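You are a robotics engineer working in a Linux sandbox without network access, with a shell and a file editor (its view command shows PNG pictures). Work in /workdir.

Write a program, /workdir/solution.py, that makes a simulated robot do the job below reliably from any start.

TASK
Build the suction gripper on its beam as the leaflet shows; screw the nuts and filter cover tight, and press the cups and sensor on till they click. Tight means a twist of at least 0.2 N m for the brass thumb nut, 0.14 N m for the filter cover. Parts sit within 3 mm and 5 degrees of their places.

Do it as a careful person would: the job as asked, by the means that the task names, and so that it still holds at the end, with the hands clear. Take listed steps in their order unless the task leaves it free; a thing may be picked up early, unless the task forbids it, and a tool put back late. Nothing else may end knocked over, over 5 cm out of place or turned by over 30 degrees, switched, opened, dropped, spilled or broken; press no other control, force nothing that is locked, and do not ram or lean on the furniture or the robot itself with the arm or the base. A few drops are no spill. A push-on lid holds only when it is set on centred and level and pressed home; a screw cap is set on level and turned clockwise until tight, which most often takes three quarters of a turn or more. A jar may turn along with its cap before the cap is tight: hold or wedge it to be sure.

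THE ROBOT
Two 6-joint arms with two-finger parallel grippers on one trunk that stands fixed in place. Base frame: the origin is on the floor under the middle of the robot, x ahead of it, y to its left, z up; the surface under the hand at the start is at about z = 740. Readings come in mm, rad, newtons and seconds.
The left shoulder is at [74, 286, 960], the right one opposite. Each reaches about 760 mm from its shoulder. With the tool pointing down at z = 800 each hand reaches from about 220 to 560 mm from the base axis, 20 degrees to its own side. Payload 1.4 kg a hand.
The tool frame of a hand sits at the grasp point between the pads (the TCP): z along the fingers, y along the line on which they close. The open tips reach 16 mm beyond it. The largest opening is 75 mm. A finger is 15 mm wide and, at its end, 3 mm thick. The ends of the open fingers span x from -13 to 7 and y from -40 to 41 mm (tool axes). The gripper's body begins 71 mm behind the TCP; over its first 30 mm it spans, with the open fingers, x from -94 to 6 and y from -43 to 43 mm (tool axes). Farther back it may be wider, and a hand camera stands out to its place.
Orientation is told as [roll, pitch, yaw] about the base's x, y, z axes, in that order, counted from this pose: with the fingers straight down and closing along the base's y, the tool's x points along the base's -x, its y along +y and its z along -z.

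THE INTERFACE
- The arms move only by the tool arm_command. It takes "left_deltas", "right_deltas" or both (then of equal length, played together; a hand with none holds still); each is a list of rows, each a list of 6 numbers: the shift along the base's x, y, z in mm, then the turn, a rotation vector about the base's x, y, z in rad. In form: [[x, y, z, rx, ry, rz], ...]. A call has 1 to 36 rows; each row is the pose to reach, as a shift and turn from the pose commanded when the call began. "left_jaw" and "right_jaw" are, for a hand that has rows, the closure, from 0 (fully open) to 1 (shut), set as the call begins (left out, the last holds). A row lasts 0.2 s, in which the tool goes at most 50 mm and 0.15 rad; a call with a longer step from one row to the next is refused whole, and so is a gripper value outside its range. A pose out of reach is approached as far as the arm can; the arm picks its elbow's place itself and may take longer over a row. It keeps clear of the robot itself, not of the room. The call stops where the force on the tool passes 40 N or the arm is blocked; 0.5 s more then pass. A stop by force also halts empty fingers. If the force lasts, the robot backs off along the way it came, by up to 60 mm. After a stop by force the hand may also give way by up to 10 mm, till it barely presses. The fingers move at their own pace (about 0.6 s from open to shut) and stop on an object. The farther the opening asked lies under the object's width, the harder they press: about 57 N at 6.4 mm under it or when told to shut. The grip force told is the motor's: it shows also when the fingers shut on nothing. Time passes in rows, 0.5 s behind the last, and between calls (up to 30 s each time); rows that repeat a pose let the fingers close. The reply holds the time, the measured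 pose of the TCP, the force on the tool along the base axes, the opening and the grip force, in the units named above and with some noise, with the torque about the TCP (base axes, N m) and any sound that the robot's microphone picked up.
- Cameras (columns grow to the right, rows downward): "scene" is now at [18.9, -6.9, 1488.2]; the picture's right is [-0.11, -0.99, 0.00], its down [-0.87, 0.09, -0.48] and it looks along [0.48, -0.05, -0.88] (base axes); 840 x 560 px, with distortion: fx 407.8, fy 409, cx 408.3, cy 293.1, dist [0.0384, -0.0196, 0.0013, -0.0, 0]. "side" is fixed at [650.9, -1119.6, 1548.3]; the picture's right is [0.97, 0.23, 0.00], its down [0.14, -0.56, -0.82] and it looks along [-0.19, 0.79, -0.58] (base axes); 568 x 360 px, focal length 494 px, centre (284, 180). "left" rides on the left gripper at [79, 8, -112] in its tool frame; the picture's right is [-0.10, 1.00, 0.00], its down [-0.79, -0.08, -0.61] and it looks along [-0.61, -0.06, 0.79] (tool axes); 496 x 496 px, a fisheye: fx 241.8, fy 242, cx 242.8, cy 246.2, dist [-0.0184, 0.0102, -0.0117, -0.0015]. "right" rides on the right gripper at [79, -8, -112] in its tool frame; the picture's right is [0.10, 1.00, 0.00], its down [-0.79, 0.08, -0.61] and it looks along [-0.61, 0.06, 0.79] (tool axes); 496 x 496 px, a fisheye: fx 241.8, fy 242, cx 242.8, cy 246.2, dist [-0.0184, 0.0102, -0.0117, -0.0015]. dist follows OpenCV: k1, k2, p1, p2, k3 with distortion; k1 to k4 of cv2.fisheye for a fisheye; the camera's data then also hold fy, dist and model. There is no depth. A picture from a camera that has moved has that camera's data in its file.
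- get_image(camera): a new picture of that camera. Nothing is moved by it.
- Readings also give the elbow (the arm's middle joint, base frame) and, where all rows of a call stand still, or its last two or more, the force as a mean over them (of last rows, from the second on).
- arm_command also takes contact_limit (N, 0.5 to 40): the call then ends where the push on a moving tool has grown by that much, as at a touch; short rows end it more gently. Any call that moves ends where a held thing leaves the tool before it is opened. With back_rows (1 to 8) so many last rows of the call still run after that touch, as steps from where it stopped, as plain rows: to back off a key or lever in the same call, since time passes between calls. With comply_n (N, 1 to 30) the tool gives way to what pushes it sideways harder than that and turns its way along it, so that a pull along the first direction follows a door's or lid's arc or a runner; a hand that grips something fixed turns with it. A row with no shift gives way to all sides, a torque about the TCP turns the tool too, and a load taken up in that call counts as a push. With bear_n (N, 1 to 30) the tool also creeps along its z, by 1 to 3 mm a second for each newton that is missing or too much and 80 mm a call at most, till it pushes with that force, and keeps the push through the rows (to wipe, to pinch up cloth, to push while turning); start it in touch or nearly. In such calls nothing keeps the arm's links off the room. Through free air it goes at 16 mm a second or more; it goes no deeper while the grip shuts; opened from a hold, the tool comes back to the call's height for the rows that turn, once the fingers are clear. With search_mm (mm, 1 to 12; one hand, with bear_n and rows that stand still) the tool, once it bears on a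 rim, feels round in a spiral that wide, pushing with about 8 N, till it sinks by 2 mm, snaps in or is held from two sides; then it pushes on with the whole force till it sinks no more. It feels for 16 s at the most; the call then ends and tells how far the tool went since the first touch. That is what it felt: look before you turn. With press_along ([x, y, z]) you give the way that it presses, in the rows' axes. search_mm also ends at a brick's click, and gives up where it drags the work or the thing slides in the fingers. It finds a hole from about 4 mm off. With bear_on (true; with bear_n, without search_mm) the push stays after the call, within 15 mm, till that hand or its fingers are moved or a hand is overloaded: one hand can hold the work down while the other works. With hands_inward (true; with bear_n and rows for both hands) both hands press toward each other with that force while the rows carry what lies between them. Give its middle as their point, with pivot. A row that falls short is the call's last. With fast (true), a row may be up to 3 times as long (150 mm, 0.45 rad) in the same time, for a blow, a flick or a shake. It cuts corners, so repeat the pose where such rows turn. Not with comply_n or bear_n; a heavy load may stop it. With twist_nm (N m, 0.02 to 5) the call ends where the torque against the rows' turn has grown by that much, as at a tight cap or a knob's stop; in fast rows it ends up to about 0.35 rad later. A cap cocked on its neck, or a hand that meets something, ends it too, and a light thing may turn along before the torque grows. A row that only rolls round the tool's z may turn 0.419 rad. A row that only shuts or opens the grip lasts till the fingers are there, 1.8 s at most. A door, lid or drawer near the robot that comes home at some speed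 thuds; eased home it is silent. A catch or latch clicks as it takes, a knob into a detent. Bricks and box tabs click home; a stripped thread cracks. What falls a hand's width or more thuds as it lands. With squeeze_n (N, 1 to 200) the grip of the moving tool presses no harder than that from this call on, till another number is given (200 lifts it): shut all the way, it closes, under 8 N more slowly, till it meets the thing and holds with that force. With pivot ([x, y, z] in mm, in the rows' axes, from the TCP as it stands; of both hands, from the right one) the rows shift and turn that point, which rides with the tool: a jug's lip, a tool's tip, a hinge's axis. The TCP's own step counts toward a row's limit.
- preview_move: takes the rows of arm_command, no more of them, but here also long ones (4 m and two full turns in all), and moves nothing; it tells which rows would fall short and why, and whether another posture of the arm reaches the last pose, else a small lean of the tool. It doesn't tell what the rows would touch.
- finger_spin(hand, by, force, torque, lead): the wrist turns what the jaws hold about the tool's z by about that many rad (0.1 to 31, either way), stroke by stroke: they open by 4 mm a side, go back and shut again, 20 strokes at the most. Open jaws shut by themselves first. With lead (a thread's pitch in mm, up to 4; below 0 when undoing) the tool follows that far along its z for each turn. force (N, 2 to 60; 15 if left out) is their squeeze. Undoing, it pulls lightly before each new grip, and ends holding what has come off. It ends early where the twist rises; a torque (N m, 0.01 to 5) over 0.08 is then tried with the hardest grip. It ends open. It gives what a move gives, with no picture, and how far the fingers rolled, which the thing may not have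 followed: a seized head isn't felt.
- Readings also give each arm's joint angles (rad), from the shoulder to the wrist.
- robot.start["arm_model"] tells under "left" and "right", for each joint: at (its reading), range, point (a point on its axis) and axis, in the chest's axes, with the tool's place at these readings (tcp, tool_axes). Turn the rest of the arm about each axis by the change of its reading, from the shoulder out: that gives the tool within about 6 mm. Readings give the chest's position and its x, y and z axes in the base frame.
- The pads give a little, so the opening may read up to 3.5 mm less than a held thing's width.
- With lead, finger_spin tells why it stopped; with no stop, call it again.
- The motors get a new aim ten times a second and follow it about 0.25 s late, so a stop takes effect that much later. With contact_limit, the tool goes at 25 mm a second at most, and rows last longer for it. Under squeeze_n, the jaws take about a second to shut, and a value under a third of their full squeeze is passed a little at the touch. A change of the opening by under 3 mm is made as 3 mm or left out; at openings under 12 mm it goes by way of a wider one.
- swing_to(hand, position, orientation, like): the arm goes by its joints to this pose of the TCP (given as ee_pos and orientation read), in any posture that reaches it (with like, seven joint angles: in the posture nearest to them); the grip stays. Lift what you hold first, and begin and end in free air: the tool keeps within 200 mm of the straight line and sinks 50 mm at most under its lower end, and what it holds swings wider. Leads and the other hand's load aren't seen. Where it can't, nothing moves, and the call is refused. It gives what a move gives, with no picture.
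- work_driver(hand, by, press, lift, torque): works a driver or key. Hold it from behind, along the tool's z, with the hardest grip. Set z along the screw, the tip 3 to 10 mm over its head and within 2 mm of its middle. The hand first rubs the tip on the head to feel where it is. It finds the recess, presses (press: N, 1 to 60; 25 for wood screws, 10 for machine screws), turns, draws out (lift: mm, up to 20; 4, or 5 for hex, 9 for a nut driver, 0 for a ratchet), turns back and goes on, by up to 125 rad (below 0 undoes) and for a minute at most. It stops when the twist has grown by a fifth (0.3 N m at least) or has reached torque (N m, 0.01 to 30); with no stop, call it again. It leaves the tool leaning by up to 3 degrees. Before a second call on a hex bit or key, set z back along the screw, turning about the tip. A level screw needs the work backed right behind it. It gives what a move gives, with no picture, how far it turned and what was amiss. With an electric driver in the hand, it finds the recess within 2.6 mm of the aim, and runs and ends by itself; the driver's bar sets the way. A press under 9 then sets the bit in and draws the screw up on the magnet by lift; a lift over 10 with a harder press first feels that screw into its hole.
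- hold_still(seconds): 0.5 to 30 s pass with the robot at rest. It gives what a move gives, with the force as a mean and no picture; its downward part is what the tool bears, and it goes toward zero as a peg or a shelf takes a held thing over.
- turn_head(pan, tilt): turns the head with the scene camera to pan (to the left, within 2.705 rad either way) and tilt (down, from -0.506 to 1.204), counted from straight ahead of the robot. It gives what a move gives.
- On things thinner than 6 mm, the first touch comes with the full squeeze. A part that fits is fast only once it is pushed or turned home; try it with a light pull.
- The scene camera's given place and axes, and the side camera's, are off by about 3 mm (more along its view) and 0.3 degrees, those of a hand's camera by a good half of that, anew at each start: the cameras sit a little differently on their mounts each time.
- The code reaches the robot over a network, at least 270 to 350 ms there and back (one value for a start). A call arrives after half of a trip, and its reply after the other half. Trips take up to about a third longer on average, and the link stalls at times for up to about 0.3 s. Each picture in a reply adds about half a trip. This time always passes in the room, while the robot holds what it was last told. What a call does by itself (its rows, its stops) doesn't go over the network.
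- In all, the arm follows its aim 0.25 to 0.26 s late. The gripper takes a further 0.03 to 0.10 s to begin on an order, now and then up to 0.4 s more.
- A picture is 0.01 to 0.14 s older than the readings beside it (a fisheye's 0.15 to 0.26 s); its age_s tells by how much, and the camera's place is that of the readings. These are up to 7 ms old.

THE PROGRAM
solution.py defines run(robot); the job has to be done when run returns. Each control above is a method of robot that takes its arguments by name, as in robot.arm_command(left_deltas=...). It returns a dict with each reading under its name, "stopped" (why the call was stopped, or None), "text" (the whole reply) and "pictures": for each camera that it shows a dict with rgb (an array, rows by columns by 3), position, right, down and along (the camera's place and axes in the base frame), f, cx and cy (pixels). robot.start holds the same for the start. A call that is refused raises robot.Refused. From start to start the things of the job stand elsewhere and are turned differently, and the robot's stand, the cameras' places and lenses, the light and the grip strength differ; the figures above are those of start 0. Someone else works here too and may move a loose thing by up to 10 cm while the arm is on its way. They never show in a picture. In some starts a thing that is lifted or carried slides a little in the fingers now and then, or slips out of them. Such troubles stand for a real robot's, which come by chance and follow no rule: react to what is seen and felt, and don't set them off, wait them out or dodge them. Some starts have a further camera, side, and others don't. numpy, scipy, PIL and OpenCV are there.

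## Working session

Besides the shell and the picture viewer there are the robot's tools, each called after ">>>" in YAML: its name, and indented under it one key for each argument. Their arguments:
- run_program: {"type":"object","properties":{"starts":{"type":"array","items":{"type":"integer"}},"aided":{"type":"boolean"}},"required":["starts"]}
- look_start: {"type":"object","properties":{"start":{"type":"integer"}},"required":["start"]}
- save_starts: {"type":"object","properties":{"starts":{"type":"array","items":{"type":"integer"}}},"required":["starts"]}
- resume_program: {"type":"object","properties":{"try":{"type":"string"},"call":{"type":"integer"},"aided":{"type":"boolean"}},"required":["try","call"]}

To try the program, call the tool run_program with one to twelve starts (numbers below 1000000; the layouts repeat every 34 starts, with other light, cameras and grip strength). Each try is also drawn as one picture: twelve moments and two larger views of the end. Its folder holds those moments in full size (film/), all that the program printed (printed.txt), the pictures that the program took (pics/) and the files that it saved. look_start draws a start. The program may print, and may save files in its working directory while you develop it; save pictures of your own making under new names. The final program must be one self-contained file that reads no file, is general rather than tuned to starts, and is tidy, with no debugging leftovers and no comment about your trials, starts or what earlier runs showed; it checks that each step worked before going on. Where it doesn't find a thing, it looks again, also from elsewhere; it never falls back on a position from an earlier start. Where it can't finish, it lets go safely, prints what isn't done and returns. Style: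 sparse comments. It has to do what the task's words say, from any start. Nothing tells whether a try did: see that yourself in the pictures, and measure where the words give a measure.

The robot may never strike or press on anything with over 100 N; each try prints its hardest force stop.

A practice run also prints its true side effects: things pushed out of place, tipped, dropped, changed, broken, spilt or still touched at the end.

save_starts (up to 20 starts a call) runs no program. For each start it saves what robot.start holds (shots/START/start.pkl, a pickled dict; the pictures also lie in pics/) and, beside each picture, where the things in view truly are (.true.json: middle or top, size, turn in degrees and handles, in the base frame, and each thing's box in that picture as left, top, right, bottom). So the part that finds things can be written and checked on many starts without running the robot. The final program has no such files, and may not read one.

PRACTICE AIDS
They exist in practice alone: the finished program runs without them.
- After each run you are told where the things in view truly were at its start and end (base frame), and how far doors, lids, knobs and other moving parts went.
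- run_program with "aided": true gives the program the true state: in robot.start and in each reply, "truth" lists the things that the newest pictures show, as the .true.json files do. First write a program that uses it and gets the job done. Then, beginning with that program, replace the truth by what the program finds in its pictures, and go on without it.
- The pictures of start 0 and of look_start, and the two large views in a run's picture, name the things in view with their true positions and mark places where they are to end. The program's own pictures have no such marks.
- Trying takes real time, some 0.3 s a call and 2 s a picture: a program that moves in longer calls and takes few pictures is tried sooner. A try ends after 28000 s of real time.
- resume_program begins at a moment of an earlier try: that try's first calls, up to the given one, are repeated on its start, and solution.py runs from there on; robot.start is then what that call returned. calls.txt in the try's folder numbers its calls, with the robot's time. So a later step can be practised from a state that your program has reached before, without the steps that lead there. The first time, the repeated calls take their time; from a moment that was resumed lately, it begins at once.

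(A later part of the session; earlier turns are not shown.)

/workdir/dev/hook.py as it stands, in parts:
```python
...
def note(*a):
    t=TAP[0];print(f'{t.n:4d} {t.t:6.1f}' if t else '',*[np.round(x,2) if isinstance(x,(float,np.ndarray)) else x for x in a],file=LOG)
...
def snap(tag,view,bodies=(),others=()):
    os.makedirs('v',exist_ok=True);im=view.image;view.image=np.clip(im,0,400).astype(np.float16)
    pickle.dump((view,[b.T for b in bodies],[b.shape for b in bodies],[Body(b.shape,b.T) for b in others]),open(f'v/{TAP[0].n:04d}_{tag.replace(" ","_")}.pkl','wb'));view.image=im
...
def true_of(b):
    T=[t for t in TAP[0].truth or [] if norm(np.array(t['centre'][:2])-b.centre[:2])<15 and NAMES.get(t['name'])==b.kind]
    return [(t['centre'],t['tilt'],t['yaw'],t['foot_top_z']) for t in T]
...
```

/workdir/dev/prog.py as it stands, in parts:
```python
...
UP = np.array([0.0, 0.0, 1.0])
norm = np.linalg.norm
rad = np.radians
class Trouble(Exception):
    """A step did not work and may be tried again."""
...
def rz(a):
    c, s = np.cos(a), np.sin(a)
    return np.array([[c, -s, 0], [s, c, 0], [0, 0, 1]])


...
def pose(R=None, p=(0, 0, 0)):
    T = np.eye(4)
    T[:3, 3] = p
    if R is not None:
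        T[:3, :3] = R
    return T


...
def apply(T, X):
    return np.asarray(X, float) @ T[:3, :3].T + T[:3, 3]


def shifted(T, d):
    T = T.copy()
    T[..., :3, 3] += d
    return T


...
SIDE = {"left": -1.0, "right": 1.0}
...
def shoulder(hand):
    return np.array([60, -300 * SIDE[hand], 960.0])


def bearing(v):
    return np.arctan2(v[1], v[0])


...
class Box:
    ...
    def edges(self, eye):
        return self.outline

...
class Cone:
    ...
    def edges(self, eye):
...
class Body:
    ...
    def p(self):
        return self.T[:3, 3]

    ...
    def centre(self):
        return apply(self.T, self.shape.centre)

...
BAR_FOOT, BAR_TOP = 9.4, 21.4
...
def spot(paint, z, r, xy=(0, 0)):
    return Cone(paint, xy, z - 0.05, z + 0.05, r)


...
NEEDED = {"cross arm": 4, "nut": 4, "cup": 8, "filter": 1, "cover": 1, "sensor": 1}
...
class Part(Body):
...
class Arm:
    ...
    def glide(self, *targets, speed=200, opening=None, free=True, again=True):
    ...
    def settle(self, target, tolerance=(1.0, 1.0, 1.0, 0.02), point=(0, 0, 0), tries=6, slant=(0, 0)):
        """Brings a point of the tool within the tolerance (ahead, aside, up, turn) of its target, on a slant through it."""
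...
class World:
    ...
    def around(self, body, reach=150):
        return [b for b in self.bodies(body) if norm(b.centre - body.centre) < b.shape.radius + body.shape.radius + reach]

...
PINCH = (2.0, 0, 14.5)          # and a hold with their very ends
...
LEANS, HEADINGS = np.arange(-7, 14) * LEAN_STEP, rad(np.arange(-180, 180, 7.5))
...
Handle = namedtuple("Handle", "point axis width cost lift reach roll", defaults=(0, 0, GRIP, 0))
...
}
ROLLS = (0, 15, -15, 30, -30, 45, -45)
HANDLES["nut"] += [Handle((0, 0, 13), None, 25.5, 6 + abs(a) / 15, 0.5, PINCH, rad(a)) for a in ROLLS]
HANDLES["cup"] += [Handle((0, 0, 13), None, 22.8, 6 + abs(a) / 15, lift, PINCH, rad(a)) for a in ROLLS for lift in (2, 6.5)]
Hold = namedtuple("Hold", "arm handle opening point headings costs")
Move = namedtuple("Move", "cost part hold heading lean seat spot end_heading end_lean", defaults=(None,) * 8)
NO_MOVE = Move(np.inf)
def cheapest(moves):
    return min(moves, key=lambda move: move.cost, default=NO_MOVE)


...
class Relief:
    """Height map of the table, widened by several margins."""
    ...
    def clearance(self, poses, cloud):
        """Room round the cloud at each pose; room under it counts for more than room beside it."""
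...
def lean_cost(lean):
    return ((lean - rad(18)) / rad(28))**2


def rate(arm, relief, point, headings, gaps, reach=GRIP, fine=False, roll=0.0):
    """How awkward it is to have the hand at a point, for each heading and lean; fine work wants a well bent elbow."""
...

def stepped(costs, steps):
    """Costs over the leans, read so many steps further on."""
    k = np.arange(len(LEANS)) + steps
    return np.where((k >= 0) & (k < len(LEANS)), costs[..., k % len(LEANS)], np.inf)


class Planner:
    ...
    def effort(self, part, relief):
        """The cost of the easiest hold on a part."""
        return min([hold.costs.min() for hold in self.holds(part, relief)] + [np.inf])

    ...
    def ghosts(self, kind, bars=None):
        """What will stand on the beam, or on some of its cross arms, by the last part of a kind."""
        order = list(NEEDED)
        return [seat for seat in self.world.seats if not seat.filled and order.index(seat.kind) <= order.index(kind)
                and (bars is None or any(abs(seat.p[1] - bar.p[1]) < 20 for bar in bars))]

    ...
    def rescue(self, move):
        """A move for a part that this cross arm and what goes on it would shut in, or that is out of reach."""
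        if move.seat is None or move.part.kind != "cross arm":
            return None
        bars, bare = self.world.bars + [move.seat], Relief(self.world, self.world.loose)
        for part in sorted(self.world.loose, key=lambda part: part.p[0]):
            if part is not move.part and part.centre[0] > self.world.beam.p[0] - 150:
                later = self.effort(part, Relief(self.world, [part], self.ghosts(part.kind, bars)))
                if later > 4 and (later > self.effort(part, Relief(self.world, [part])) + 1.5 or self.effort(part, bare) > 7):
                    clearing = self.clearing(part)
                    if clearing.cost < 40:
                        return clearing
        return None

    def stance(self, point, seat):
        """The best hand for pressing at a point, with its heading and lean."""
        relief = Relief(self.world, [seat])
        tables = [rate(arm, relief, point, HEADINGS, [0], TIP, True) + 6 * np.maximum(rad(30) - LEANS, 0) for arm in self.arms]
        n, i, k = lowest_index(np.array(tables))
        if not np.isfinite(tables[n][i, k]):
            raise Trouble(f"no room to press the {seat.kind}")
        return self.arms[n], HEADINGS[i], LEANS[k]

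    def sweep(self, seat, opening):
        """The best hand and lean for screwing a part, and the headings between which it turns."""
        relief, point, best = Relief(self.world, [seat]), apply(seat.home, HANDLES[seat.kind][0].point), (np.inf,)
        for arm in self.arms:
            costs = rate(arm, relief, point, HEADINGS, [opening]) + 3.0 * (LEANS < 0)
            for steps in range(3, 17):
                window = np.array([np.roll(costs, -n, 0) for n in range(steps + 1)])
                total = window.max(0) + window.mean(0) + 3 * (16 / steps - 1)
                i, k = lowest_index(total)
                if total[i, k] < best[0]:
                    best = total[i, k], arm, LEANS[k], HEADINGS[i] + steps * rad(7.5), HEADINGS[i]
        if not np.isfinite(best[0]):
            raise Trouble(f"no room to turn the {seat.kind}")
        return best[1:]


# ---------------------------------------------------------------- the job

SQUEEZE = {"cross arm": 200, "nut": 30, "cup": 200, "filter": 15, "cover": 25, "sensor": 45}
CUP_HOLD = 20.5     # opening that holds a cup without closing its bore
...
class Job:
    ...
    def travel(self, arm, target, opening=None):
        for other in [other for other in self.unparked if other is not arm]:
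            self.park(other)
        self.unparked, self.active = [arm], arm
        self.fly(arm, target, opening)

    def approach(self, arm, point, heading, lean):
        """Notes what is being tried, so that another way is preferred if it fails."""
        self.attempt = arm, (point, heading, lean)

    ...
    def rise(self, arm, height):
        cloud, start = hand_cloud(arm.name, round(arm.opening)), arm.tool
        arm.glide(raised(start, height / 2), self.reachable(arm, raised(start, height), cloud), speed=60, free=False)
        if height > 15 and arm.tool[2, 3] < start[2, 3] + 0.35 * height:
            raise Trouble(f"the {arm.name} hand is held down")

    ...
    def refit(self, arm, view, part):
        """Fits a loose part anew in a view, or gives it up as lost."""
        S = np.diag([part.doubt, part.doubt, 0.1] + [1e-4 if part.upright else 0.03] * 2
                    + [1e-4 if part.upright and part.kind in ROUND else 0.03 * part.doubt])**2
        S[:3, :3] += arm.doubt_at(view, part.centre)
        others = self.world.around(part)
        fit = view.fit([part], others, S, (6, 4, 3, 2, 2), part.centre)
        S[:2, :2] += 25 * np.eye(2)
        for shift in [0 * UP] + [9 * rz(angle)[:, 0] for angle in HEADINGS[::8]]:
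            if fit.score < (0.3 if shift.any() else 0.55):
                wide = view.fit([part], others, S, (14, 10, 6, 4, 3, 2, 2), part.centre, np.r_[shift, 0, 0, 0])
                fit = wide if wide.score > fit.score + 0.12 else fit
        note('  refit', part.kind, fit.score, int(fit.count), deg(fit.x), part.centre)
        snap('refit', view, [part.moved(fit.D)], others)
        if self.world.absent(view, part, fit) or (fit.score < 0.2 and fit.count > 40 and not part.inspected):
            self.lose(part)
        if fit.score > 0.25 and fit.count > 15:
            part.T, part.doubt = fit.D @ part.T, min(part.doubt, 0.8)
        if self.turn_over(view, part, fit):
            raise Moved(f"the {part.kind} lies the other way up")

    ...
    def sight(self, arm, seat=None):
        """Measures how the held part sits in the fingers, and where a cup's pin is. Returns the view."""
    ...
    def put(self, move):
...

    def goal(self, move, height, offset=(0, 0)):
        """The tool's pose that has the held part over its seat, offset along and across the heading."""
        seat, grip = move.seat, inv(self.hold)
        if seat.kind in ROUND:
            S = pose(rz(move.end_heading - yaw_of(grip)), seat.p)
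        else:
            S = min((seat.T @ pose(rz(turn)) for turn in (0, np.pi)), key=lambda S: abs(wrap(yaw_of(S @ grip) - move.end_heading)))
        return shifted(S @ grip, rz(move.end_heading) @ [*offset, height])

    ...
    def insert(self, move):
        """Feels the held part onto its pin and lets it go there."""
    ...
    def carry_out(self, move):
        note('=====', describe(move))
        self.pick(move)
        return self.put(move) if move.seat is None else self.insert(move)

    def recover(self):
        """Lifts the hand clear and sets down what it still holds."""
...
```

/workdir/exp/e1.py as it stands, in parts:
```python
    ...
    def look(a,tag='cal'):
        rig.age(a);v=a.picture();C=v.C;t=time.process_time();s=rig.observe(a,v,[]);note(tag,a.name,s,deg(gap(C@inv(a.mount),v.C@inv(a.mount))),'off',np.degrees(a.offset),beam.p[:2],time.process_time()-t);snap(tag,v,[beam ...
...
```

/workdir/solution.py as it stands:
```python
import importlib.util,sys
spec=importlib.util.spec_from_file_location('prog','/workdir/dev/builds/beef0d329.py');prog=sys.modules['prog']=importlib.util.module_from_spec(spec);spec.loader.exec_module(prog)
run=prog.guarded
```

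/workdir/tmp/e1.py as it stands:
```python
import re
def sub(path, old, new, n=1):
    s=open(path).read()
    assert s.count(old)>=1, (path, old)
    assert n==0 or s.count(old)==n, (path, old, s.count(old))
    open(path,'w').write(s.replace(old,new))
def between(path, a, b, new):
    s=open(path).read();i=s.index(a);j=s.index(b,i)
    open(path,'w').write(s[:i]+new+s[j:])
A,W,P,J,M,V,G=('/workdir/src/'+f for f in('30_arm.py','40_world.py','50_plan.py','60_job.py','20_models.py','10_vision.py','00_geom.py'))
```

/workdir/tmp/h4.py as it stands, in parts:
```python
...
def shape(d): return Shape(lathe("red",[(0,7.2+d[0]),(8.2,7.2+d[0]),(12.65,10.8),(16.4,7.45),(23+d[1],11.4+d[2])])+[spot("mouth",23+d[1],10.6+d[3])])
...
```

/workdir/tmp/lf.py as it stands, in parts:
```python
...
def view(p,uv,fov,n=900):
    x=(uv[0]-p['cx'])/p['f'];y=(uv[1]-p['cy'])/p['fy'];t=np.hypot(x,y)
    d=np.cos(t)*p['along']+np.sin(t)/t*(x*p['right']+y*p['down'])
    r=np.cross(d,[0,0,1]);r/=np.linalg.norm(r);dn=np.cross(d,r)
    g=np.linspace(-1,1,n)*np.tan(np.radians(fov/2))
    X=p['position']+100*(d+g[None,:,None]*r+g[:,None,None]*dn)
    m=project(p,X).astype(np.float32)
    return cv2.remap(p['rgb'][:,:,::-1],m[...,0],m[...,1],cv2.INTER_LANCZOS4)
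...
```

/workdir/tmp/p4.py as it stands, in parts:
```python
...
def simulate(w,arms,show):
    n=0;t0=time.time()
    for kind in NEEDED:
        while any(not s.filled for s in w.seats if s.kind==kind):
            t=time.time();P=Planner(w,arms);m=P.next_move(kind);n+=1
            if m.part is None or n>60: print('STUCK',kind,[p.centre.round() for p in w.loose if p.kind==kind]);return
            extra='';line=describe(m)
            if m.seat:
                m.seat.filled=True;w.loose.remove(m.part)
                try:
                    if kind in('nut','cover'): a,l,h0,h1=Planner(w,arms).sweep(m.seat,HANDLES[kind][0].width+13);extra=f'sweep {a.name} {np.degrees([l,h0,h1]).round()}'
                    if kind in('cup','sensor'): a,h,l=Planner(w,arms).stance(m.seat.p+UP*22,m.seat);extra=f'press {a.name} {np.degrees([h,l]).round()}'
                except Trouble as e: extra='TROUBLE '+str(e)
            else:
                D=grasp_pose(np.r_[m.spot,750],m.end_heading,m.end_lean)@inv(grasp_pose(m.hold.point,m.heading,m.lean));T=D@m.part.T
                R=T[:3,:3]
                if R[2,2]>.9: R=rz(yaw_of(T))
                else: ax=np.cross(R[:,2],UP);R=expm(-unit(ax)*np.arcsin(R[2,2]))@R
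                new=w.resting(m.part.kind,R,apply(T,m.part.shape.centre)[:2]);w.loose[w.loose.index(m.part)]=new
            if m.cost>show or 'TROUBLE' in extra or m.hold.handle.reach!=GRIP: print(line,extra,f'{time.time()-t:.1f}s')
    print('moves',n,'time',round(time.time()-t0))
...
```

View /workdir/tmp/a.png

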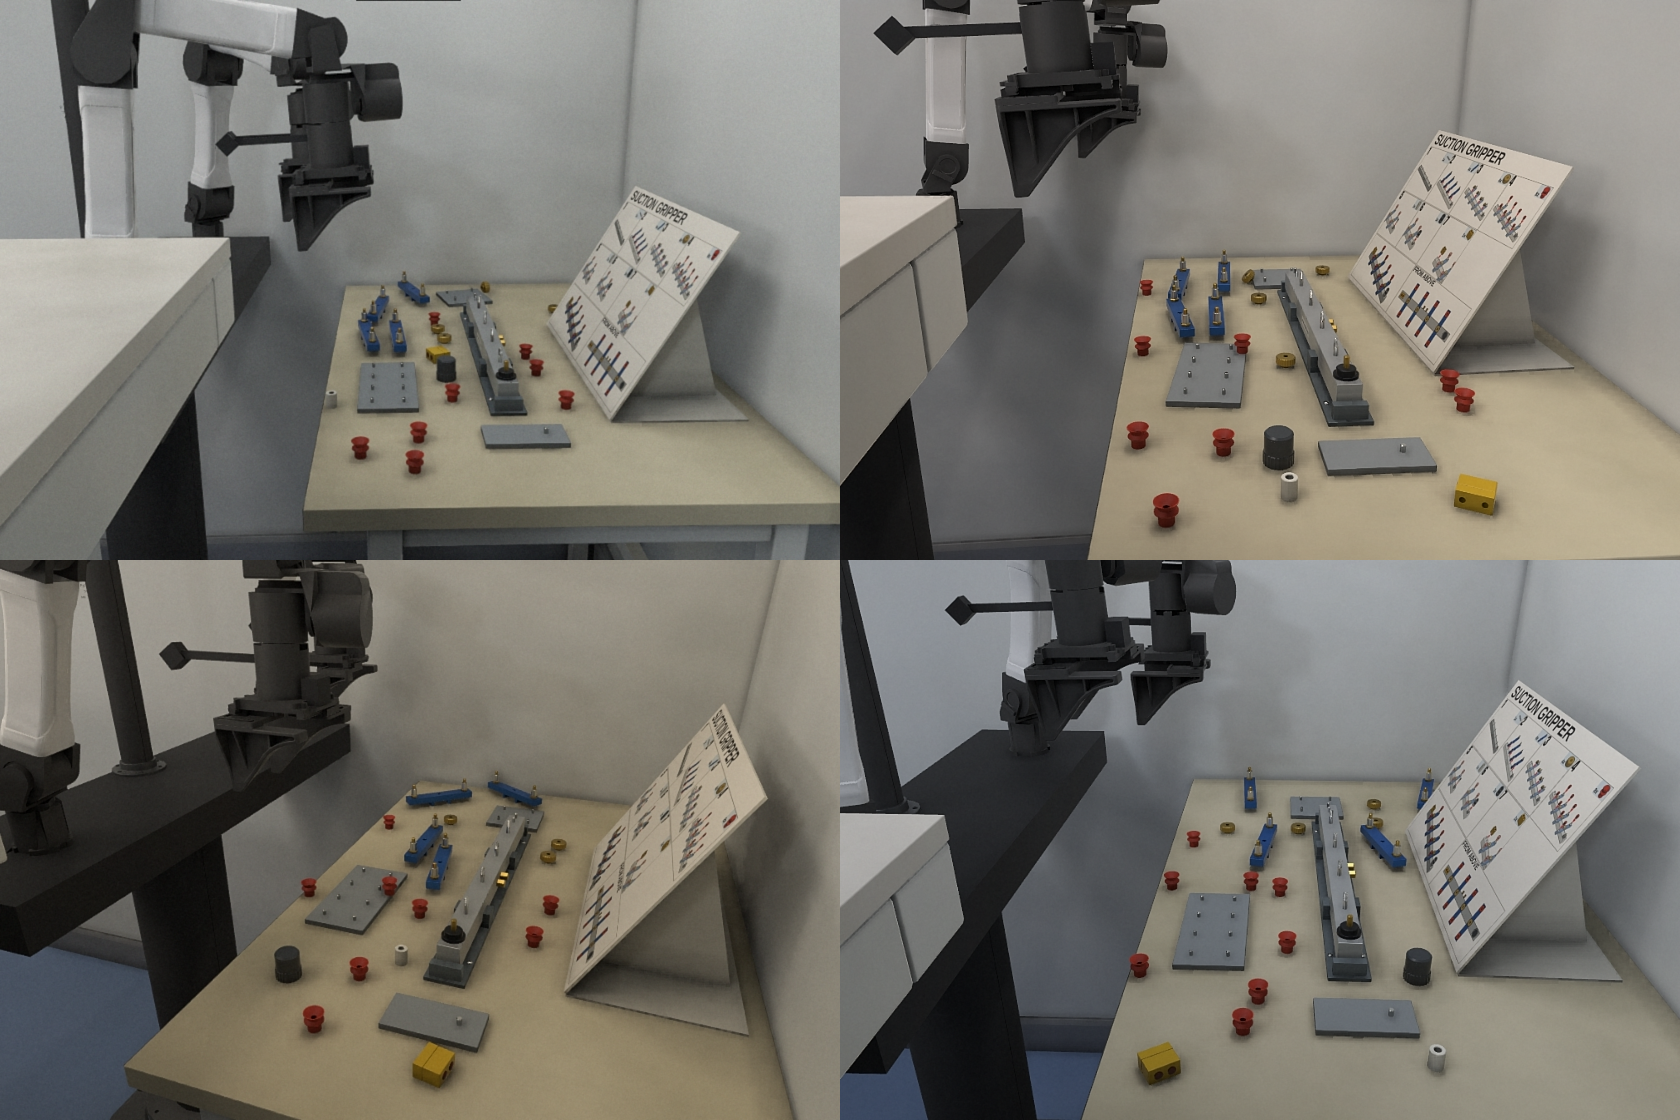

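```bash
cd /workdir/tmp; cat > e33.py <<'E'
from e1 import *
between(P,'''ROLLS = (0, 15''','''Hold = namedtuple''','''HANDLES["cup"] += [Handle((0, 0, 13), None, 22.8, 6 + abs(a) / 15, lift, PINCH, rad(a))
                   for a in (0, 15, -15, 30, -30, 45, -45) for lift in (2, 6.5)]
''')
sub(P,'''"cost part hold heading lean seat spot end_heading end_lean", defaults=(None,) * 8)''','''"cost part hold heading lean seat spot end_heading end_lean raked", defaults=(None,) * 9)''')
sub(P,'''def stepped(costs, steps):''','''def astride(part, heading):
    """A cross arm that lies along the heading with a foot on either side of the part."""
    top = apply(part.T, part.shape.hull)[:, 2].max()
    return Part("cross arm", pose(rz(heading + np.pi / 2), (*part.centre[:2], top + 1 - BAR_FOOT)))


def stepped(costs, steps):''')
sub(P,'''                later = self.effort(part, Relief(self.world, [part], self.ghosts(part.kind, bars)))
                if later > 4 and (later > self.effort(part, Relief(self.world, [part])) + 1.5 or self.effort(part, bare) > 7):
                    clearing = self.clearing(part)
                    if clearing.cost < 40:
                        return clearing
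        return None
''','''                later = self.effort(part, Relief(self.world, [part], self.ghosts(part.kind, bars)))
                if later > 4 and (later > self.effort(part, Relief(self.world, [part])) + 1.5 or self.effort(part, bare) > 7):
                    best = self.raking(part) if self.effort(part, bare) > 14 and part.kind != "cross arm" else NO_MOVE
                    best = best if best.cost < 60 else self.clearing(part)
                    if best.cost < (60 if best.raked else 40):
                        return best
        return None

    def raking(self, part):
        """The best way to pull a far part nearer between the feet of a cross arm that is held by its end."""
        relief, moves = Relief(self.world, [part]), []
        arm = min(self.arms, key=lambda arm: norm(part.centre - shoulder(arm.name)))
        holds = [(bar, hold, ((bar.centre - hold.point)[:2] @ [np.cos(hold.headings), np.sin(hold.headings)]).argmax())
                 for bar in self.world.loose if bar.kind == "cross arm" and bar.upright
                 for hold in self.holds(bar, Relief(self.world, [bar]))
                 if hold.arm is arm and hold.handle.axis == 0 and hold.handle.point[1]]
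        radial = bearing(part.centre - shoulder(arm.name))
        for heading, length in itertools.product(radial + rad(np.arange(-45, 46, 7.5)), (28, 56)):
            rake, way, costs = astride(part, heading), rz(heading)[:, 0], 0 * LEANS
            cloud = np.vstack([apply(rake.T, rake.shape.edges(UP)[0]), apply(part.T, part.shape.edges(UP)[0]) + 3 * UP])
            for pull in range(0, 91, 15):
                costs = np.maximum(costs, rate(arm, relief, rake.p + 22 * UP - (length + pull) * way, np.array([heading]), [22])[0])
                room = relief.clearance(pose(None, -pull * way)[None], cloud)[0]
                costs = costs + (0.05 * max(7.5 - room, 0)**2 if room > 1.5 else np.inf)
                if not np.isfinite(costs.min()):
                    break
                if pull >= 30:
                    there = Part(part.kind, shifted(part.T, -pull * way))
                    after = min(self.effort(there, relief), 20) + 0.1 * (norm(there.centre - shoulder(arm.name)) - 650)
                    for bar, hold, i in [entry for entry in holds if abs(entry[1].handle.point[1]) == length]:
                        total = hold.costs[i] + costs + after
                        k = total.argmin()
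                        moves.append(Move(total[k], bar, hold, hold.headings[i], LEANS[k], None, there.centre[:2], heading, LEANS[k], part))
        return cheapest(moves)
''')
sub(J,'''        others = self.world.around(part)
        fit = view.fit([part], others, S, (6, 4, 3, 2, 2), part.centre)''','''        others = self.world.around(part) + [self.held] * bool(self.held)
        fit = view.fit([part], others, S, (6, 4, 3, 2, 2), part.centre)''')
sub(J,'''    def goal(self, move, height, offset=(0, 0)):''','''    def rake(self, move):
        """Pulls a far part nearer with the held cross arm, and sets that down again."""
        arm, part, pull = move.hold.arm, move.raked, norm(move.spot - move.raked.centre[:2])

        def over(height, back=0.0):
            return self.goal(move._replace(seat=astride(part, move.end_heading)), height, (-back, 0))

        self.approach(arm, over(0)[:3, 3], move.end_heading, move.end_lean)
        self.travel(arm, over(32))
        for height in (17, 12):
            self.refit(arm, self.sight(arm), part)
            arm.glide(over(height), speed=50)
        arm.settle(over(12), (1.2, 1.5, 2, 0.03), self.hold[:3, 3], 4)
        arm.glide(over(0), speed=30, free=False)
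        arm.settle(over(0), (2, 2, 1.5, 0.03), self.hold[:3, 3], 2)
        note('rake', (self.foot - astride(part, move.end_heading).p) @ rz(move.end_heading), arm.force, true_of(part))
        snap('rake', self.look(arm), [self.held, part], self.world.around(part))
        arm.glide(over(0, pull), speed=35, free=False)
        part.T = shifted(part.T, (self.foot - part.centre) * [1, 1, 0] + 3 * rz(move.end_heading)[:, 0])
        part.doubt, part.inspected = 4.0, False
        note('raked', (self.foot - astride(part, move.end_heading).p) @ rz(move.end_heading), part.centre, true_of(part))
        self.rise(arm, 32)
        self.refit(arm, self.sight(arm), part)
        self.recover()

    def goal(self, move, height, offset=(0, 0)):''')
sub(J,'''        return self.put(move) if move.seat is None else self.insert(move)''','''        return (self.rake if move.raked else self.insert if move.seat else self.put)(move)''')
E
python3 e33.py; cd ..; python3 build.py; grep -n "def describe" -A12 dev/hook.py; cat dev/x/short.py dev/x/full.py; cat tmp/ck.py
```

```text
58:def describe(m):
59-    return f"{m.cost:5.1f} {m.part.kind:9s} at {m.part.centre[:2].round()} tilt {np.degrees(tilt_of(m.part.T)):.0f} {m.hold.arm.name} h{m.hold.handle.point,m.hold.handle.axis,m.hold.handle.lift}{' PINCH %.0f'%np.degrees(m.hold.handle.roll) if m.hold.handle.reach!=GRIP else ''} o{m.hold.opening:.0f} pick({np.degrees(wrap(m.heading)):.0f},{np.degrees(m.lean):.0f}) -> {'SEAT '+str(m.seat.p[:2].round()) if m.seat else m.spot} ({np.degrees(wrap(m.end_heading)):.0f},{np.degrees(m.end_lean):.0f})"
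60-def upgrade_job(j):
61-    j.__dict__.setdefault('attempt',None);j.world.__dict__.setdefault('blobs',[]);j.world.__dict__.setdefault('vacated',[])
62-    for a in j.arms: a.__dict__.setdefault('failures',[])
63-    for p in j.world.loose+j.world.seats: p.__dict__.setdefault('inspected',False);p.__dict__.setdefault('score',1.0)
64-def my_start():
65-    b=os.path.basename(os.getcwd());return int(b.split('start')[1].split('_')[0]) if 'start' in b else int(os.environ.get('START',0))

T0=time.time();_ck=checkpoint;_step=Job.step
class End(BaseException): pass
def checkpoint(job,shaken):
    _ck(job,shaken)
    left=[s.kind for s in job.world.seats if not s.fast and s.kind not in('nut','cup')]
    if time.time()-T0>32*60 or (not left and not shaken): note('END',left);raise Trouble('end')
def step(self,kind):
    return _step(self,next((s.kind for s in self.world.seats if not s.fast and s.kind not in('nut','cup')),'sensor'))
Job.step=step

T0=time.time();_ck=checkpoint
def checkpoint(job,shaken):
    _ck(job,shaken)
    if time.time()-T0>85*60: note('END by time');raise Trouble('time')
import sys,pickle;sys.path.insert(0,'/workdir/dev');import prog;from prog import *
sys.modules['prog']=prog
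def load(path):
    j,n=pickle.load(open('/workdir/runs/'+path,'rb'))
    for p in j.world.loose+j.world.seats: p.shape=SHAPES[p.kind]
    upgrade(j)
    return j
def upgrade(j):
    if hasattr(prog,'upgrade_job'): prog.upgrade_job(j)
def showholds(P,p,rel=None):
    for h in P.holds(p,rel or Relief(P.world,p)):
        i,k=lowest_index(h.costs);print('   ',h.arm.name,h.handle.point,h.handle.axis,h.handle.lift,h.opening,round(np.degrees(wrap(h.headings[i]))),round(np.degrees(LEANS[k])),h.costs[i,k].round(1))
```

```bash
cd /workdir/tmp; python3 - <<'E'
import re
s=open('p4.py').read()
s=s.replace("""            if m.seat:
""","""            if m.raked:
                extra=f'RAKE {m.raked.kind} {m.raked.centre[:2].round()} -> {m.spot.round()}';m.raked.T=shifted(m.raked.T,np.r_[m.spot-m.raked.centre[:2],0])
            elif m.seat:
""",1).replace("'TROUBLE' in extra","'TROUBLE' in extra or m.raked")
open('p4.py','w').write(s)
s=open('../dev/hook.py').read()
s=s.replace("""return f"{m.cost:5.1f} {m.part.kind:9s}""","""return ('RAKE %s %s '%(m.raked.kind,m.raked.centre[:2].round()) if m.raked else '')+f"{m.cost:5.1f} {m.part.kind:9s}""").replace("else m.spot}","else m.spot.round()}")
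open('../dev/hook.py','w').write(s)
E
cd ..; python3 build.py; cd tmp; python3 p4.py 7 043_start36 043_start57 2>&1 | cut -c1-230
```

```text
===== 043_start36 [592. -25.] {}
 12.8 cup       at [654. -35.] tilt 0 right h((0, 0, 13), None, 6.5) PINCH 30 o39 pick(38,45) -> [ 412. -295.] (0,40)  2.3s
RAKE nut [753. 220.]   6.8 cross arm at [389.  55.] tilt 0 left h((0, 28, 22), 0, 0) o38 pick(-81,50) -> [664. 230.] (-7,50) RAKE nut [753. 220.] -> [664. 230.] 1.3s
 11.7 nut       at [639. 373.] tilt 96 left h((0, 0, 13), None, 0) o42 pick(18,55) -> [392.  88.] (-105,-25)  5.7s
 12.7 sensor    at [506. -37.] tilt 90 left h((0, 0, 20), 1, 0) o43 pick(22,55) -> [375. 250.] (15,-20)  4.6s
moves 25 time 24
===== 043_start57 [595. -17.] {}
 12.1 cross arm at [555. 404.] tilt 0 left h((0, -56.15, 35), None, 0) o27 pick(7,20) -> [395.  92.] (-60,20)  1.2s
RAKE nut [792. 278.]  11.2 cross arm at [414. 325.] tilt 0 left h((0, 28, 22), 0, 0) o38 pick(41,55) -> [702. 280.] (-2,55) RAKE nut [792. 278.] -> [702. 280.] 1.7s
 11.6 sensor    at [ 625. -389.] tilt 90 right h((0, 0, 20), 1, 0) o50 pick(-10,25) -> [ 422. -238.] (0,25)  2.7s
  9.0 sensor    at [ 418. -237.] tilt 90 right h((0, 0, 20), 1, 0) o50 pick(-0,-20) -> [485. 220.] (30,55)  6.3s
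moves 26 time 25
```

```bash
cd /workdir/tmp; cat > e34.py <<'E'
from e1 import *
sub(P,'''total = hold.costs[i] + costs + after''','''total = hold.costs[i] - hold.handle.cost + costs + 2 * lean_cost(LEANS) + after''')
E
python3 e34.py; cd ..; python3 build.py; cd tmp; python3 p4.py 15 043_start36 043_start57 2>&1 | cut -c1-230; cd ..; cat > dev/x/far.py <<'E'

T0=time.time();_ck=checkpoint
def checkpoint(job,shaken):
    _ck(job,shaken)
    far=[p for p in job.world.loose if min(norm((p.centre-shoulder(h))[:2]) for h in SIDE)>672]
    if time.time()-T0>13*60 or (not far and not shaken and not any(map(job.world.missing,NEEDED))): note('END',[p.centre for p in far]);raise Trouble('end')
E
python3 build.py dev/x/far.py; rm -rf runs/043_start{21,22,29,33} runs/044_*
```

```text
===== 043_start36 [592. -25.] {}
 12.8 cup       at [654. -35.] tilt 0 right h((0, 0, 13), None, 6.5) PINCH 30 o39 pick(38,45) -> [ 412. -295.] (0,40)  2.7s
RAKE nut [753. 220.]   4.2 cross arm at [440.  49.] tilt 0 left h((0, 56, 22), 0, 0) o38 pick(-87,45) -> [664. 230.] (-7,45) RAKE nut [753. 220.] -> [664. 230.] 1.4s
moves 25 time 27
===== 043_start57 [595. -17.] {}
RAKE nut [792. 278.]   9.4 cross arm at [414. 325.] tilt 0 left h((0, 56, 22), 0, 0) o38 pick(41,50) -> [702. 280.] (-2,50) RAKE nut [792. 278.] -> [702. 280.] 1.9s
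moves 26 time 26
```

>>> run_program:
  starts: [2,16,18,23,36,50,57]
  aided: true

```text
start 2: the program ran to its end; ended at 1011 s after 441 calls; force stops 0; side effects: none; picture: runs/047_start2/film.png
truly, at the start (base frame, mm): blue cross arm middle [388.0, 58.0, 763.0], turned 9.0 degrees; blue cross arm middle [440.0, 52.0, 763.0], turned -177.0 degrees; blue cross arm middle [405.0, 218.0, 763.0], turned 171.0 degrees; blue cross arm middle [478.0, 336.0, 763.0], turned -161.0 degrees; white filter element middle [341.0, -217.0, 751.0], turned 122.0 degrees; brass thumb nut middle [636.0, 374.0, 752.0], turned -69.0 degrees; red suction cup middle [512.0, 151.0, 751.0], turned 69.0 degrees; red suction cup middle [463.0, -329.0, 751.0], turned 143.0 degrees; brass thumb nut middle [524.0, 52.0, 747.0], turned 145.0 degrees; red suction cup middle [518.0, -202.0, 751.0], turned 110.0 degrees; red suction cup middle [455.0, -409.0, 751.0], turned 24.0 degrees; brass thumb nut middle [516.0, 105.0, 747.0], turned 84.0 degrees; red suction cup middle [660.0, -107.0, 751.0], turned -70.0 degrees; red suction cup middle [679.0, -232.0, 751.0], turned 165.0 degrees; brass thumb nut middle [758.0, 222.0, 747.0], turned 9.0 degrees; red suction cup middle [656.0, -32.0, 751.0], turned 87.0 degrees
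truly, at the end (base frame, mm): blue cross arm middle [365.0, -3.0, 786.0], turned 24.0 degrees; blue cross arm middle [395.0, 50.0, 767.0], turned 150.0 degrees; blue cross arm middle [405.0, 218.0, 763.0], turned 171.0 degrees; blue cross arm middle [478.0, 336.0, 763.0], turned -161.0 degrees; white filter element middle [341.0, -217.0, 751.0], turned 122.0 degrees; brass thumb nut middle [636.0, 374.0, 752.0], turned -69.0 degrees; red suction cup middle [512.0, 151.0, 751.0], turned 69.0 degrees; red suction cup middle [463.0, -329.0, 751.0], turned 143.0 degrees; brass thumb nut middle [524.0, 52.0, 747.0], turned 145.0 degrees; red suction cup middle [518.0, -202.0, 751.0], turned 110.0 degrees; red suction cup middle [455.0, -409.0, 751.0], turned 24.0 degrees; brass thumb nut middle [516.0, 105.0, 747.0], turned 84.0 degrees; red suction cup middle [410.0, -295.0, 750.0], turned -82.0 degrees; red suction cup middle [679.0, -232.0, 751.0], turned 165.0 degrees; brass thumb nut middle [759.0, 222.0, 747.0], turned 10.0 degrees; red suction cup middle [494.0, -280.0, 751.0], turned 72.0 degrees
Stopped: end
Not done: cross arm, cross arm, cross arm, cross arm, nut, nut, nut, nut, cup, cup, cup, cup, cup, cup, cup, cup, filter, cover, sensor

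start 16: the program ran to its end; ended at 993 s after 427 calls; force stops 0; side effects: none; picture: runs/047_start16/film.png
truly, at the start (base frame, mm): blue cross arm middle [451.0, 118.0, 763.0], turned 9.0 degrees; blue cross arm middle [506.0, 122.0, 763.0], turned -1.0 degrees; blue cross arm middle [450.0, 281.0, 763.0], turned -6.0 degrees; blue cross arm middle [529.0, 322.0, 763.0], turned -3.0 degrees; white filter element middle [555.0, -337.0, 751.0], turned 19.0 degrees; brass thumb nut middle [580.0, 213.0, 747.0], turned -173.0 degrees; red suction cup middle [783.0, -127.0, 751.0], turned -153.0 degrees; red suction cup middle [394.0, 272.0, 751.0], turned 87.0 degrees; brass thumb nut middle [591.0, -41.0, 747.0], turned 69.0 degrees; red suction cup middle [536.0, -8.0, 759.0], turned -118.0 degrees; red suction cup middle [442.0, -367.0, 751.0], turned 103.0 degrees; brass thumb nut middle [573.0, 324.0, 751.0], turned 112.0 degrees; red suction cup middle [409.0, -233.0, 751.0], turned -42.0 degrees; red suction cup middle [401.0, 12.0, 751.0], turned -114.0 degrees; brass thumb nut middle [715.0, 367.0, 747.0], turned 17.0 degrees; red suction cup middle [782.0, -178.0, 751.0], turned 152.0 degrees
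truly, at the end (base frame, mm): blue cross arm middle [643.0, -111.0, 798.0], turned -90.0 degrees; blue cross arm middle [643.0, -19.0, 798.0], turned -90.0 degrees; blue cross arm middle [643.0, 73.0, 798.0], turned -90.0 degrees; blue cross arm middle [643.0, 166.0, 798.0], turned -91.0 degrees; white filter element middle [555.0, -337.0, 751.0], turned 19.0 degrees; brass thumb nut middle [644.0, 166.0, 803.0], turned 153.0 degrees; red suction cup middle [783.0, -127.0, 751.0], turned -153.0 degrees; red suction cup middle [394.0, 272.0, 751.0], turned 87.0 degrees; brass thumb nut middle [427.0, 74.0, 747.0], turned 101.0 degrees; red suction cup middle [536.0, -8.0, 759.0], turned -118.0 degrees; red suction cup middle [442.0, -367.0, 751.0], turned 103.0 degrees; brass thumb nut middle [573.0, 324.0, 751.0], turned 112.0 degrees; red suction cup middle [409.0, -233.0, 751.0], turned -42.0 degrees; red suction cup middle [401.0, 12.0, 751.0], turned -114.0 degrees; brass thumb nut middle [715.0, 367.0, 747.0], turned 17.0 degrees; red suction cup middle [704.0, -221.0, 751.0], turned 159.0 degrees
Stopped: end
Not done: nut, nut, nut, cup, cup, cup, cup, cup, cup, cup, cup, filter, cover, sensor

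start 18: the program ran to its end; ended at 1031 s after 475 calls; force stops 0; side effects: none; picture: runs/047_start18/film.png
truly, at the start (base frame, mm): blue cross arm middle [484.0, 143.0, 763.0], turned -8.0 degrees; blue cross arm middle [677.0, 149.0, 763.0], turned 15.0 degrees; blue cross arm middle [792.0, 387.0, 763.0], turned 166.0 degrees; blue cross arm middle [452.0, 381.0, 763.0], turned -177.0 degrees; white filter element middle [666.0, -346.0, 751.0], turned 147.0 degrees; brass thumb nut middle [542.0, 224.0, 747.0], turned -68.0 degrees; red suction cup middle [471.0, -302.0, 751.0], turned 150.0 degrees; red suction cup middle [510.0, 0.0, 751.0], turned -6.0 degrees; brass thumb nut middle [419.0, 222.0, 747.0], turned -118.0 degrees; red suction cup middle [342.0, -203.0, 751.0], turned 147.0 degrees; red suction cup middle [485.0, -249.0, 751.0], turned 46.0 degrees; brass thumb nut middle [688.0, 344.0, 747.0], turned -107.0 degrees; red suction cup middle [366.0, 163.0, 751.0], turned -177.0 degrees; red suction cup middle [468.0, 17.0, 751.0], turned -86.0 degrees; brass thumb nut middle [680.0, 252.0, 747.0], turned -35.0 degrees; red suction cup middle [350.0, 14.0, 751.0], turned 161.0 degrees
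truly, at the end (base frame, mm): blue cross arm middle [593.0, -19.0, 798.0], turned -90.0 degrees; blue cross arm middle [592.0, 74.0, 798.0], turned 90.0 degrees; blue cross arm middle [792.0, 402.0, 763.0], turned -175.0 degrees; blue cross arm middle [593.0, 166.0, 798.0], turned 90.0 degrees; white filter element middle [666.0, -346.0, 751.0], turned 147.0 degrees; brass thumb nut middle [542.0, 224.0, 747.0], turned -68.0 degrees; red suction cup middle [471.0, -302.0, 751.0], turned 150.0 degrees; red suction cup middle [510.0, 0.0, 751.0], turned -6.0 degrees; brass thumb nut middle [419.0, 222.0, 747.0], turned -118.0 degrees; red suction cup middle [342.0, -203.0, 751.0], turned 147.0 degrees; red suction cup middle [485.0, -249.0, 751.0], turned 46.0 degrees; brass thumb nut middle [688.0, 344.0, 747.0], turned -107.0 degrees; red suction cup middle [366.0, 163.0, 751.0], turned -177.0 degrees; red suction cup middle [468.0, 17.0, 751.0], turned -86.0 degrees; brass thumb nut middle [680.0, 252.0, 747.0], turned -35.0 degrees; red suction cup middle [350.0, 14.0, 751.0], turned 161.0 degrees
Stopped: end
Not done: cross arm, nut, nut, nut, nut, cup, cup, cup, cup, cup, cup, cup, cup, filter, cover, sensor

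start 23: the program ran to its end; ended at 691 s after 346 calls; force stops 0; side effects: none; picture: runs/047_start23/film.png
truly, at the start (base frame, mm): blue cross arm middle [505.0, 16.0, 763.0], turned -172.0 degrees; blue cross arm middle [455.0, 92.0, 763.0], turned -1.0 degrees; blue cross arm middle [552.0, 395.0, 763.0], turned 55.0 degrees; blue cross arm middle [412.0, 319.0, 763.0], turned 130.0 degrees; white filter element middle [530.0, -234.0, 751.0], turned 98.0 degrees; brass thumb nut middle [464.0, 223.0, 747.0], turned 107.0 degrees; red suction cup middle [362.0, 162.0, 751.0], turned 33.0 degrees; red suction cup middle [689.0, -46.0, 751.0], turned 167.0 degrees; brass thumb nut middle [672.0, 178.0, 747.0], turned 26.0 degrees; red suction cup middle [341.0, -118.0, 751.0], turned -161.0 degrees; red suction cup middle [680.0, -137.0, 751.0], turned 51.0 degrees; brass thumb nut middle [793.0, 272.0, 747.0], turned -178.0 degrees; red suction cup middle [517.0, -120.0, 751.0], turned 18.0 degrees; red suction cup middle [484.0, -379.0, 751.0], turned 96.0 degrees; brass thumb nut middle [662.0, 121.0, 747.0], turned 57.0 degrees; red suction cup middle [458.0, -86.0, 759.0], turned 42.0 degrees
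truly, at the end (base frame, mm): blue cross arm middle [593.0, 24.0, 798.0], turned -90.0 degrees; blue cross arm middle [455.0, 92.0, 763.0], turned -1.0 degrees; blue cross arm middle [593.0, -161.0, 798.0], turned -90.0 degrees; blue cross arm middle [592.0, 116.0, 798.0], turned 90.0 degrees; white filter element middle [530.0, -234.0, 751.0], turned 98.0 degrees; brass thumb nut middle [464.0, 223.0, 747.0], turned 107.0 degrees; red suction cup middle [362.0, 162.0, 751.0], turned 33.0 degrees; red suction cup middle [450.0, -431.0, 751.0], turned 133.0 degrees; brass thumb nut middle [672.0, 178.0, 747.0], turned 26.0 degrees; red suction cup middle [341.0, -118.0, 751.0], turned -161.0 degrees; red suction cup middle [511.0, -434.0, 751.0], turned 20.0 degrees; brass thumb nut middle [696.0, 273.0, 747.0], turned -165.0 degrees; red suction cup middle [517.0, -120.0, 751.0], turned 18.0 degrees; red suction cup middle [484.0, -379.0, 751.0], turned 96.0 degrees; brass thumb nut middle [369.0, 29.0, 747.0], turned -4.0 degrees; red suction cup middle [458.0, -86.0, 759.0], turned 42.0 degrees
Stopped: end
Not done: cross arm, nut, nut, nut, nut, cup, cup, cup, cup, cup, cup, cup, cup, filter, cover, sensor

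start 36: the program ran to its end; ended at 964 s after 404 calls; force stops 0; side effects: none; picture: runs/047_start36/film.png
truly, at the start (base frame, mm): blue cross arm middle [388.0, 58.0, 763.0], turned 9.0 degrees; blue cross arm middle [440.0, 52.0, 763.0], turned -177.0 degrees; blue cross arm middle [405.0, 218.0, 763.0], turned 171.0 degrees; blue cross arm middle [478.0, 336.0, 763.0], turned -161.0 degrees; white filter element middle [341.0, -217.0, 751.0], turned 122.0 degrees; brass thumb nut middle [636.0, 374.0, 752.0], turned -69.0 degrees; red suction cup middle [512.0, 151.0, 751.0], turned 69.0 degrees; red suction cup middle [463.0, -329.0, 751.0], turned 143.0 degrees; brass thumb nut middle [524.0, 52.0, 747.0], turned 145.0 degrees; red suction cup middle [518.0, -202.0, 751.0], turned 110.0 degrees; red suction cup middle [455.0, -409.0, 751.0], turned 24.0 degrees; brass thumb nut middle [516.0, 105.0, 747.0], turned 84.0 degrees; red suction cup middle [660.0, -107.0, 751.0], turned -70.0 degrees; red suction cup middle [679.0, -232.0, 751.0], turned 165.0 degrees; brass thumb nut middle [758.0, 222.0, 747.0], turned 9.0 degrees; red suction cup middle [656.0, -32.0, 751.0], turned 87.0 degrees
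truly, at the end (base frame, mm): blue cross arm middle [508.0, 177.0, 754.0], turned -2.0 degrees; blue cross arm middle [593.0, -162.0, 798.0], turned 90.0 degrees; blue cross arm middle [405.0, 218.0, 763.0], turned 171.0 degrees; blue cross arm middle [593.0, 116.0, 798.0], turned 90.0 degrees; white filter element middle [341.0, -217.0, 751.0], turned 122.0 degrees; brass thumb nut middle [636.0, 374.0, 752.0], turned -69.0 degrees; red suction cup middle [486.0, 142.0, 750.0], turned 71.0 degrees; red suction cup middle [463.0, -329.0, 751.0], turned 143.0 degrees; brass thumb nut middle [524.0, 52.0, 747.0], turned 145.0 degrees; red suction cup middle [518.0, -202.0, 751.0], turned 110.0 degrees; red suction cup middle [455.0, -409.0, 751.0], turned 24.0 degrees; brass thumb nut middle [419.0, 79.0, 747.0], turned 77.0 degrees; red suction cup middle [660.0, -107.0, 751.0], turned -70.0 degrees; red suction cup middle [679.0, -232.0, 751.0], turned 165.0 degrees; brass thumb nut middle [789.0, 216.0, 747.0], turned -3.0 degrees; red suction cup middle [409.0, -291.0, 751.0], turned 72.0 degrees
Stopped: end
Not done: cross arm, cross arm, nut, nut, nut, nut, cup, cup, cup, cup, cup, cup, cup, cup, filter, cover, sensor

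start 50: the program ran to its end; ended at 1030 s after 436 calls; force stops 0; side effects: none; picture: runs/047_start50/film.png
truly, at the start (base frame, mm): blue cross arm middle [451.0, 118.0, 763.0], turned 9.0 degrees; blue cross arm middle [506.0, 122.0, 763.0], turned -1.0 degrees; blue cross arm middle [450.0, 281.0, 763.0], turned -6.0 degrees; blue cross arm middle [529.0, 322.0, 763.0], turned -3.0 degrees; white filter element middle [555.0, -337.0, 751.0], turned 19.0 degrees; brass thumb nut middle [580.0, 213.0, 747.0], turned -173.0 degrees; red suction cup middle [783.0, -127.0, 751.0], turned -153.0 degrees; red suction cup middle [394.0, 272.0, 751.0], turned 87.0 degrees; brass thumb nut middle [591.0, -41.0, 747.0], turned 69.0 degrees; red suction cup middle [536.0, -8.0, 759.0], turned -118.0 degrees; red suction cup middle [442.0, -367.0, 751.0], turned 103.0 degrees; brass thumb nut middle [573.0, 324.0, 751.0], turned 112.0 degrees; red suction cup middle [409.0, -233.0, 751.0], turned -42.0 degrees; red suction cup middle [401.0, 12.0, 751.0], turned -114.0 degrees; brass thumb nut middle [715.0, 367.0, 747.0], turned 17.0 degrees; red suction cup middle [782.0, -178.0, 751.0], turned 152.0 degrees
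truly, at the end (base frame, mm): blue cross arm middle [643.0, -112.0, 798.0], turned -90.0 degrees; blue cross arm middle [643.0, -19.0, 798.0], turned -90.0 degrees; blue cross arm middle [642.0, 165.0, 798.0], turned -90.0 degrees; blue cross arm middle [643.0, 73.0, 798.0], turned -90.0 degrees; white filter element middle [555.0, -337.0, 751.0], turned 19.0 degrees; brass thumb nut middle [643.0, 166.0, 803.0], turned 137.0 degrees; red suction cup middle [783.0, -127.0, 751.0], turned -153.0 degrees; red suction cup middle [394.0, 272.0, 751.0], turned 87.0 degrees; brass thumb nut middle [446.0, 120.0, 752.0], turned -29.0 degrees; red suction cup middle [536.0, -8.0, 759.0], turned -118.0 degrees; red suction cup middle [442.0, -367.0, 751.0], turned 103.0 degrees; brass thumb nut middle [573.0, 324.0, 751.0], turned 112.0 degrees; red suction cup middle [409.0, -233.0, 751.0], turned -42.0 degrees; red suction cup middle [401.0, 12.0, 751.0], turned -114.0 degrees; brass thumb nut middle [715.0, 367.0, 747.0], turned 17.0 degrees; red suction cup middle [713.0, -202.0, 751.0], turned 143.0 degrees
Stopped: end
Not done: nut, nut, nut, cup, cup, cup, cup, cup, cup, cup, cup, filter, cover, sensor

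start 57: the program ran to its end; ended at 672 s after 336 calls; force stops 0; side effects: none; picture: runs/047_start57/film.png
truly, at the start (base frame, mm): blue cross arm middle [505.0, 16.0, 763.0], turned -172.0 degrees; blue cross arm middle [455.0, 92.0, 763.0], turned -1.0 degrees; blue cross arm middle [552.0, 395.0, 763.0], turned 55.0 degrees; blue cross arm middle [412.0, 319.0, 763.0], turned 130.0 degrees; white filter element middle [530.0, -234.0, 751.0], turned 98.0 degrees; brass thumb nut middle [464.0, 223.0, 747.0], turned 107.0 degrees; red suction cup middle [362.0, 162.0, 751.0], turned 33.0 degrees; red suction cup middle [689.0, -46.0, 751.0], turned 167.0 degrees; brass thumb nut middle [672.0, 178.0, 747.0], turned 26.0 degrees; red suction cup middle [341.0, -118.0, 751.0], turned -161.0 degrees; red suction cup middle [680.0, -137.0, 751.0], turned 51.0 degrees; brass thumb nut middle [793.0, 272.0, 747.0], turned -178.0 degrees; red suction cup middle [517.0, -120.0, 751.0], turned 18.0 degrees; red suction cup middle [484.0, -379.0, 751.0], turned 96.0 degrees; brass thumb nut middle [662.0, 121.0, 747.0], turned 57.0 degrees; red suction cup middle [458.0, -86.0, 759.0], turned 42.0 degrees
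truly, at the end (base frame, mm): blue cross arm middle [592.0, 24.0, 798.0], turned -90.0 degrees; blue cross arm middle [455.0, 92.0, 763.0], turned -1.0 degrees; blue cross arm middle [593.0, -161.0, 798.0], turned -90.0 degrees; blue cross arm middle [592.0, 116.0, 798.0], turned 90.0 degrees; white filter element middle [530.0, -234.0, 751.0], turned 98.0 degrees; brass thumb nut middle [464.0, 223.0, 747.0], turned 107.0 degrees; red suction cup middle [362.0, 162.0, 751.0], turned 33.0 degrees; red suction cup middle [392.0, 36.0, 751.0], turned -166.0 degrees; brass thumb nut middle [672.0, 178.0, 747.0], turned 26.0 degrees; red suction cup middle [341.0, -118.0, 751.0], turned -161.0 degrees; red suction cup middle [510.0, -435.0, 751.0], turned 21.0 degrees; brass thumb nut middle [684.0, 271.0, 747.0], turned -163.0 degrees; red suction cup middle [491.0, -169.0, 751.0], turned 34.0 degrees; red suction cup middle [484.0, -379.0, 751.0], turned 96.0 degrees; brass thumb nut middle [378.0, 292.0, 747.0], turned 72.0 degrees; red suction cup middle [458.0, -86.0, 759.0], turned 42.0 degrees
Stopped: end
Not done: cross arm, nut, nut, nut, nut, cup, cup, cup, cup, cup, cup, cup, cup, filter, cover, sensor
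```

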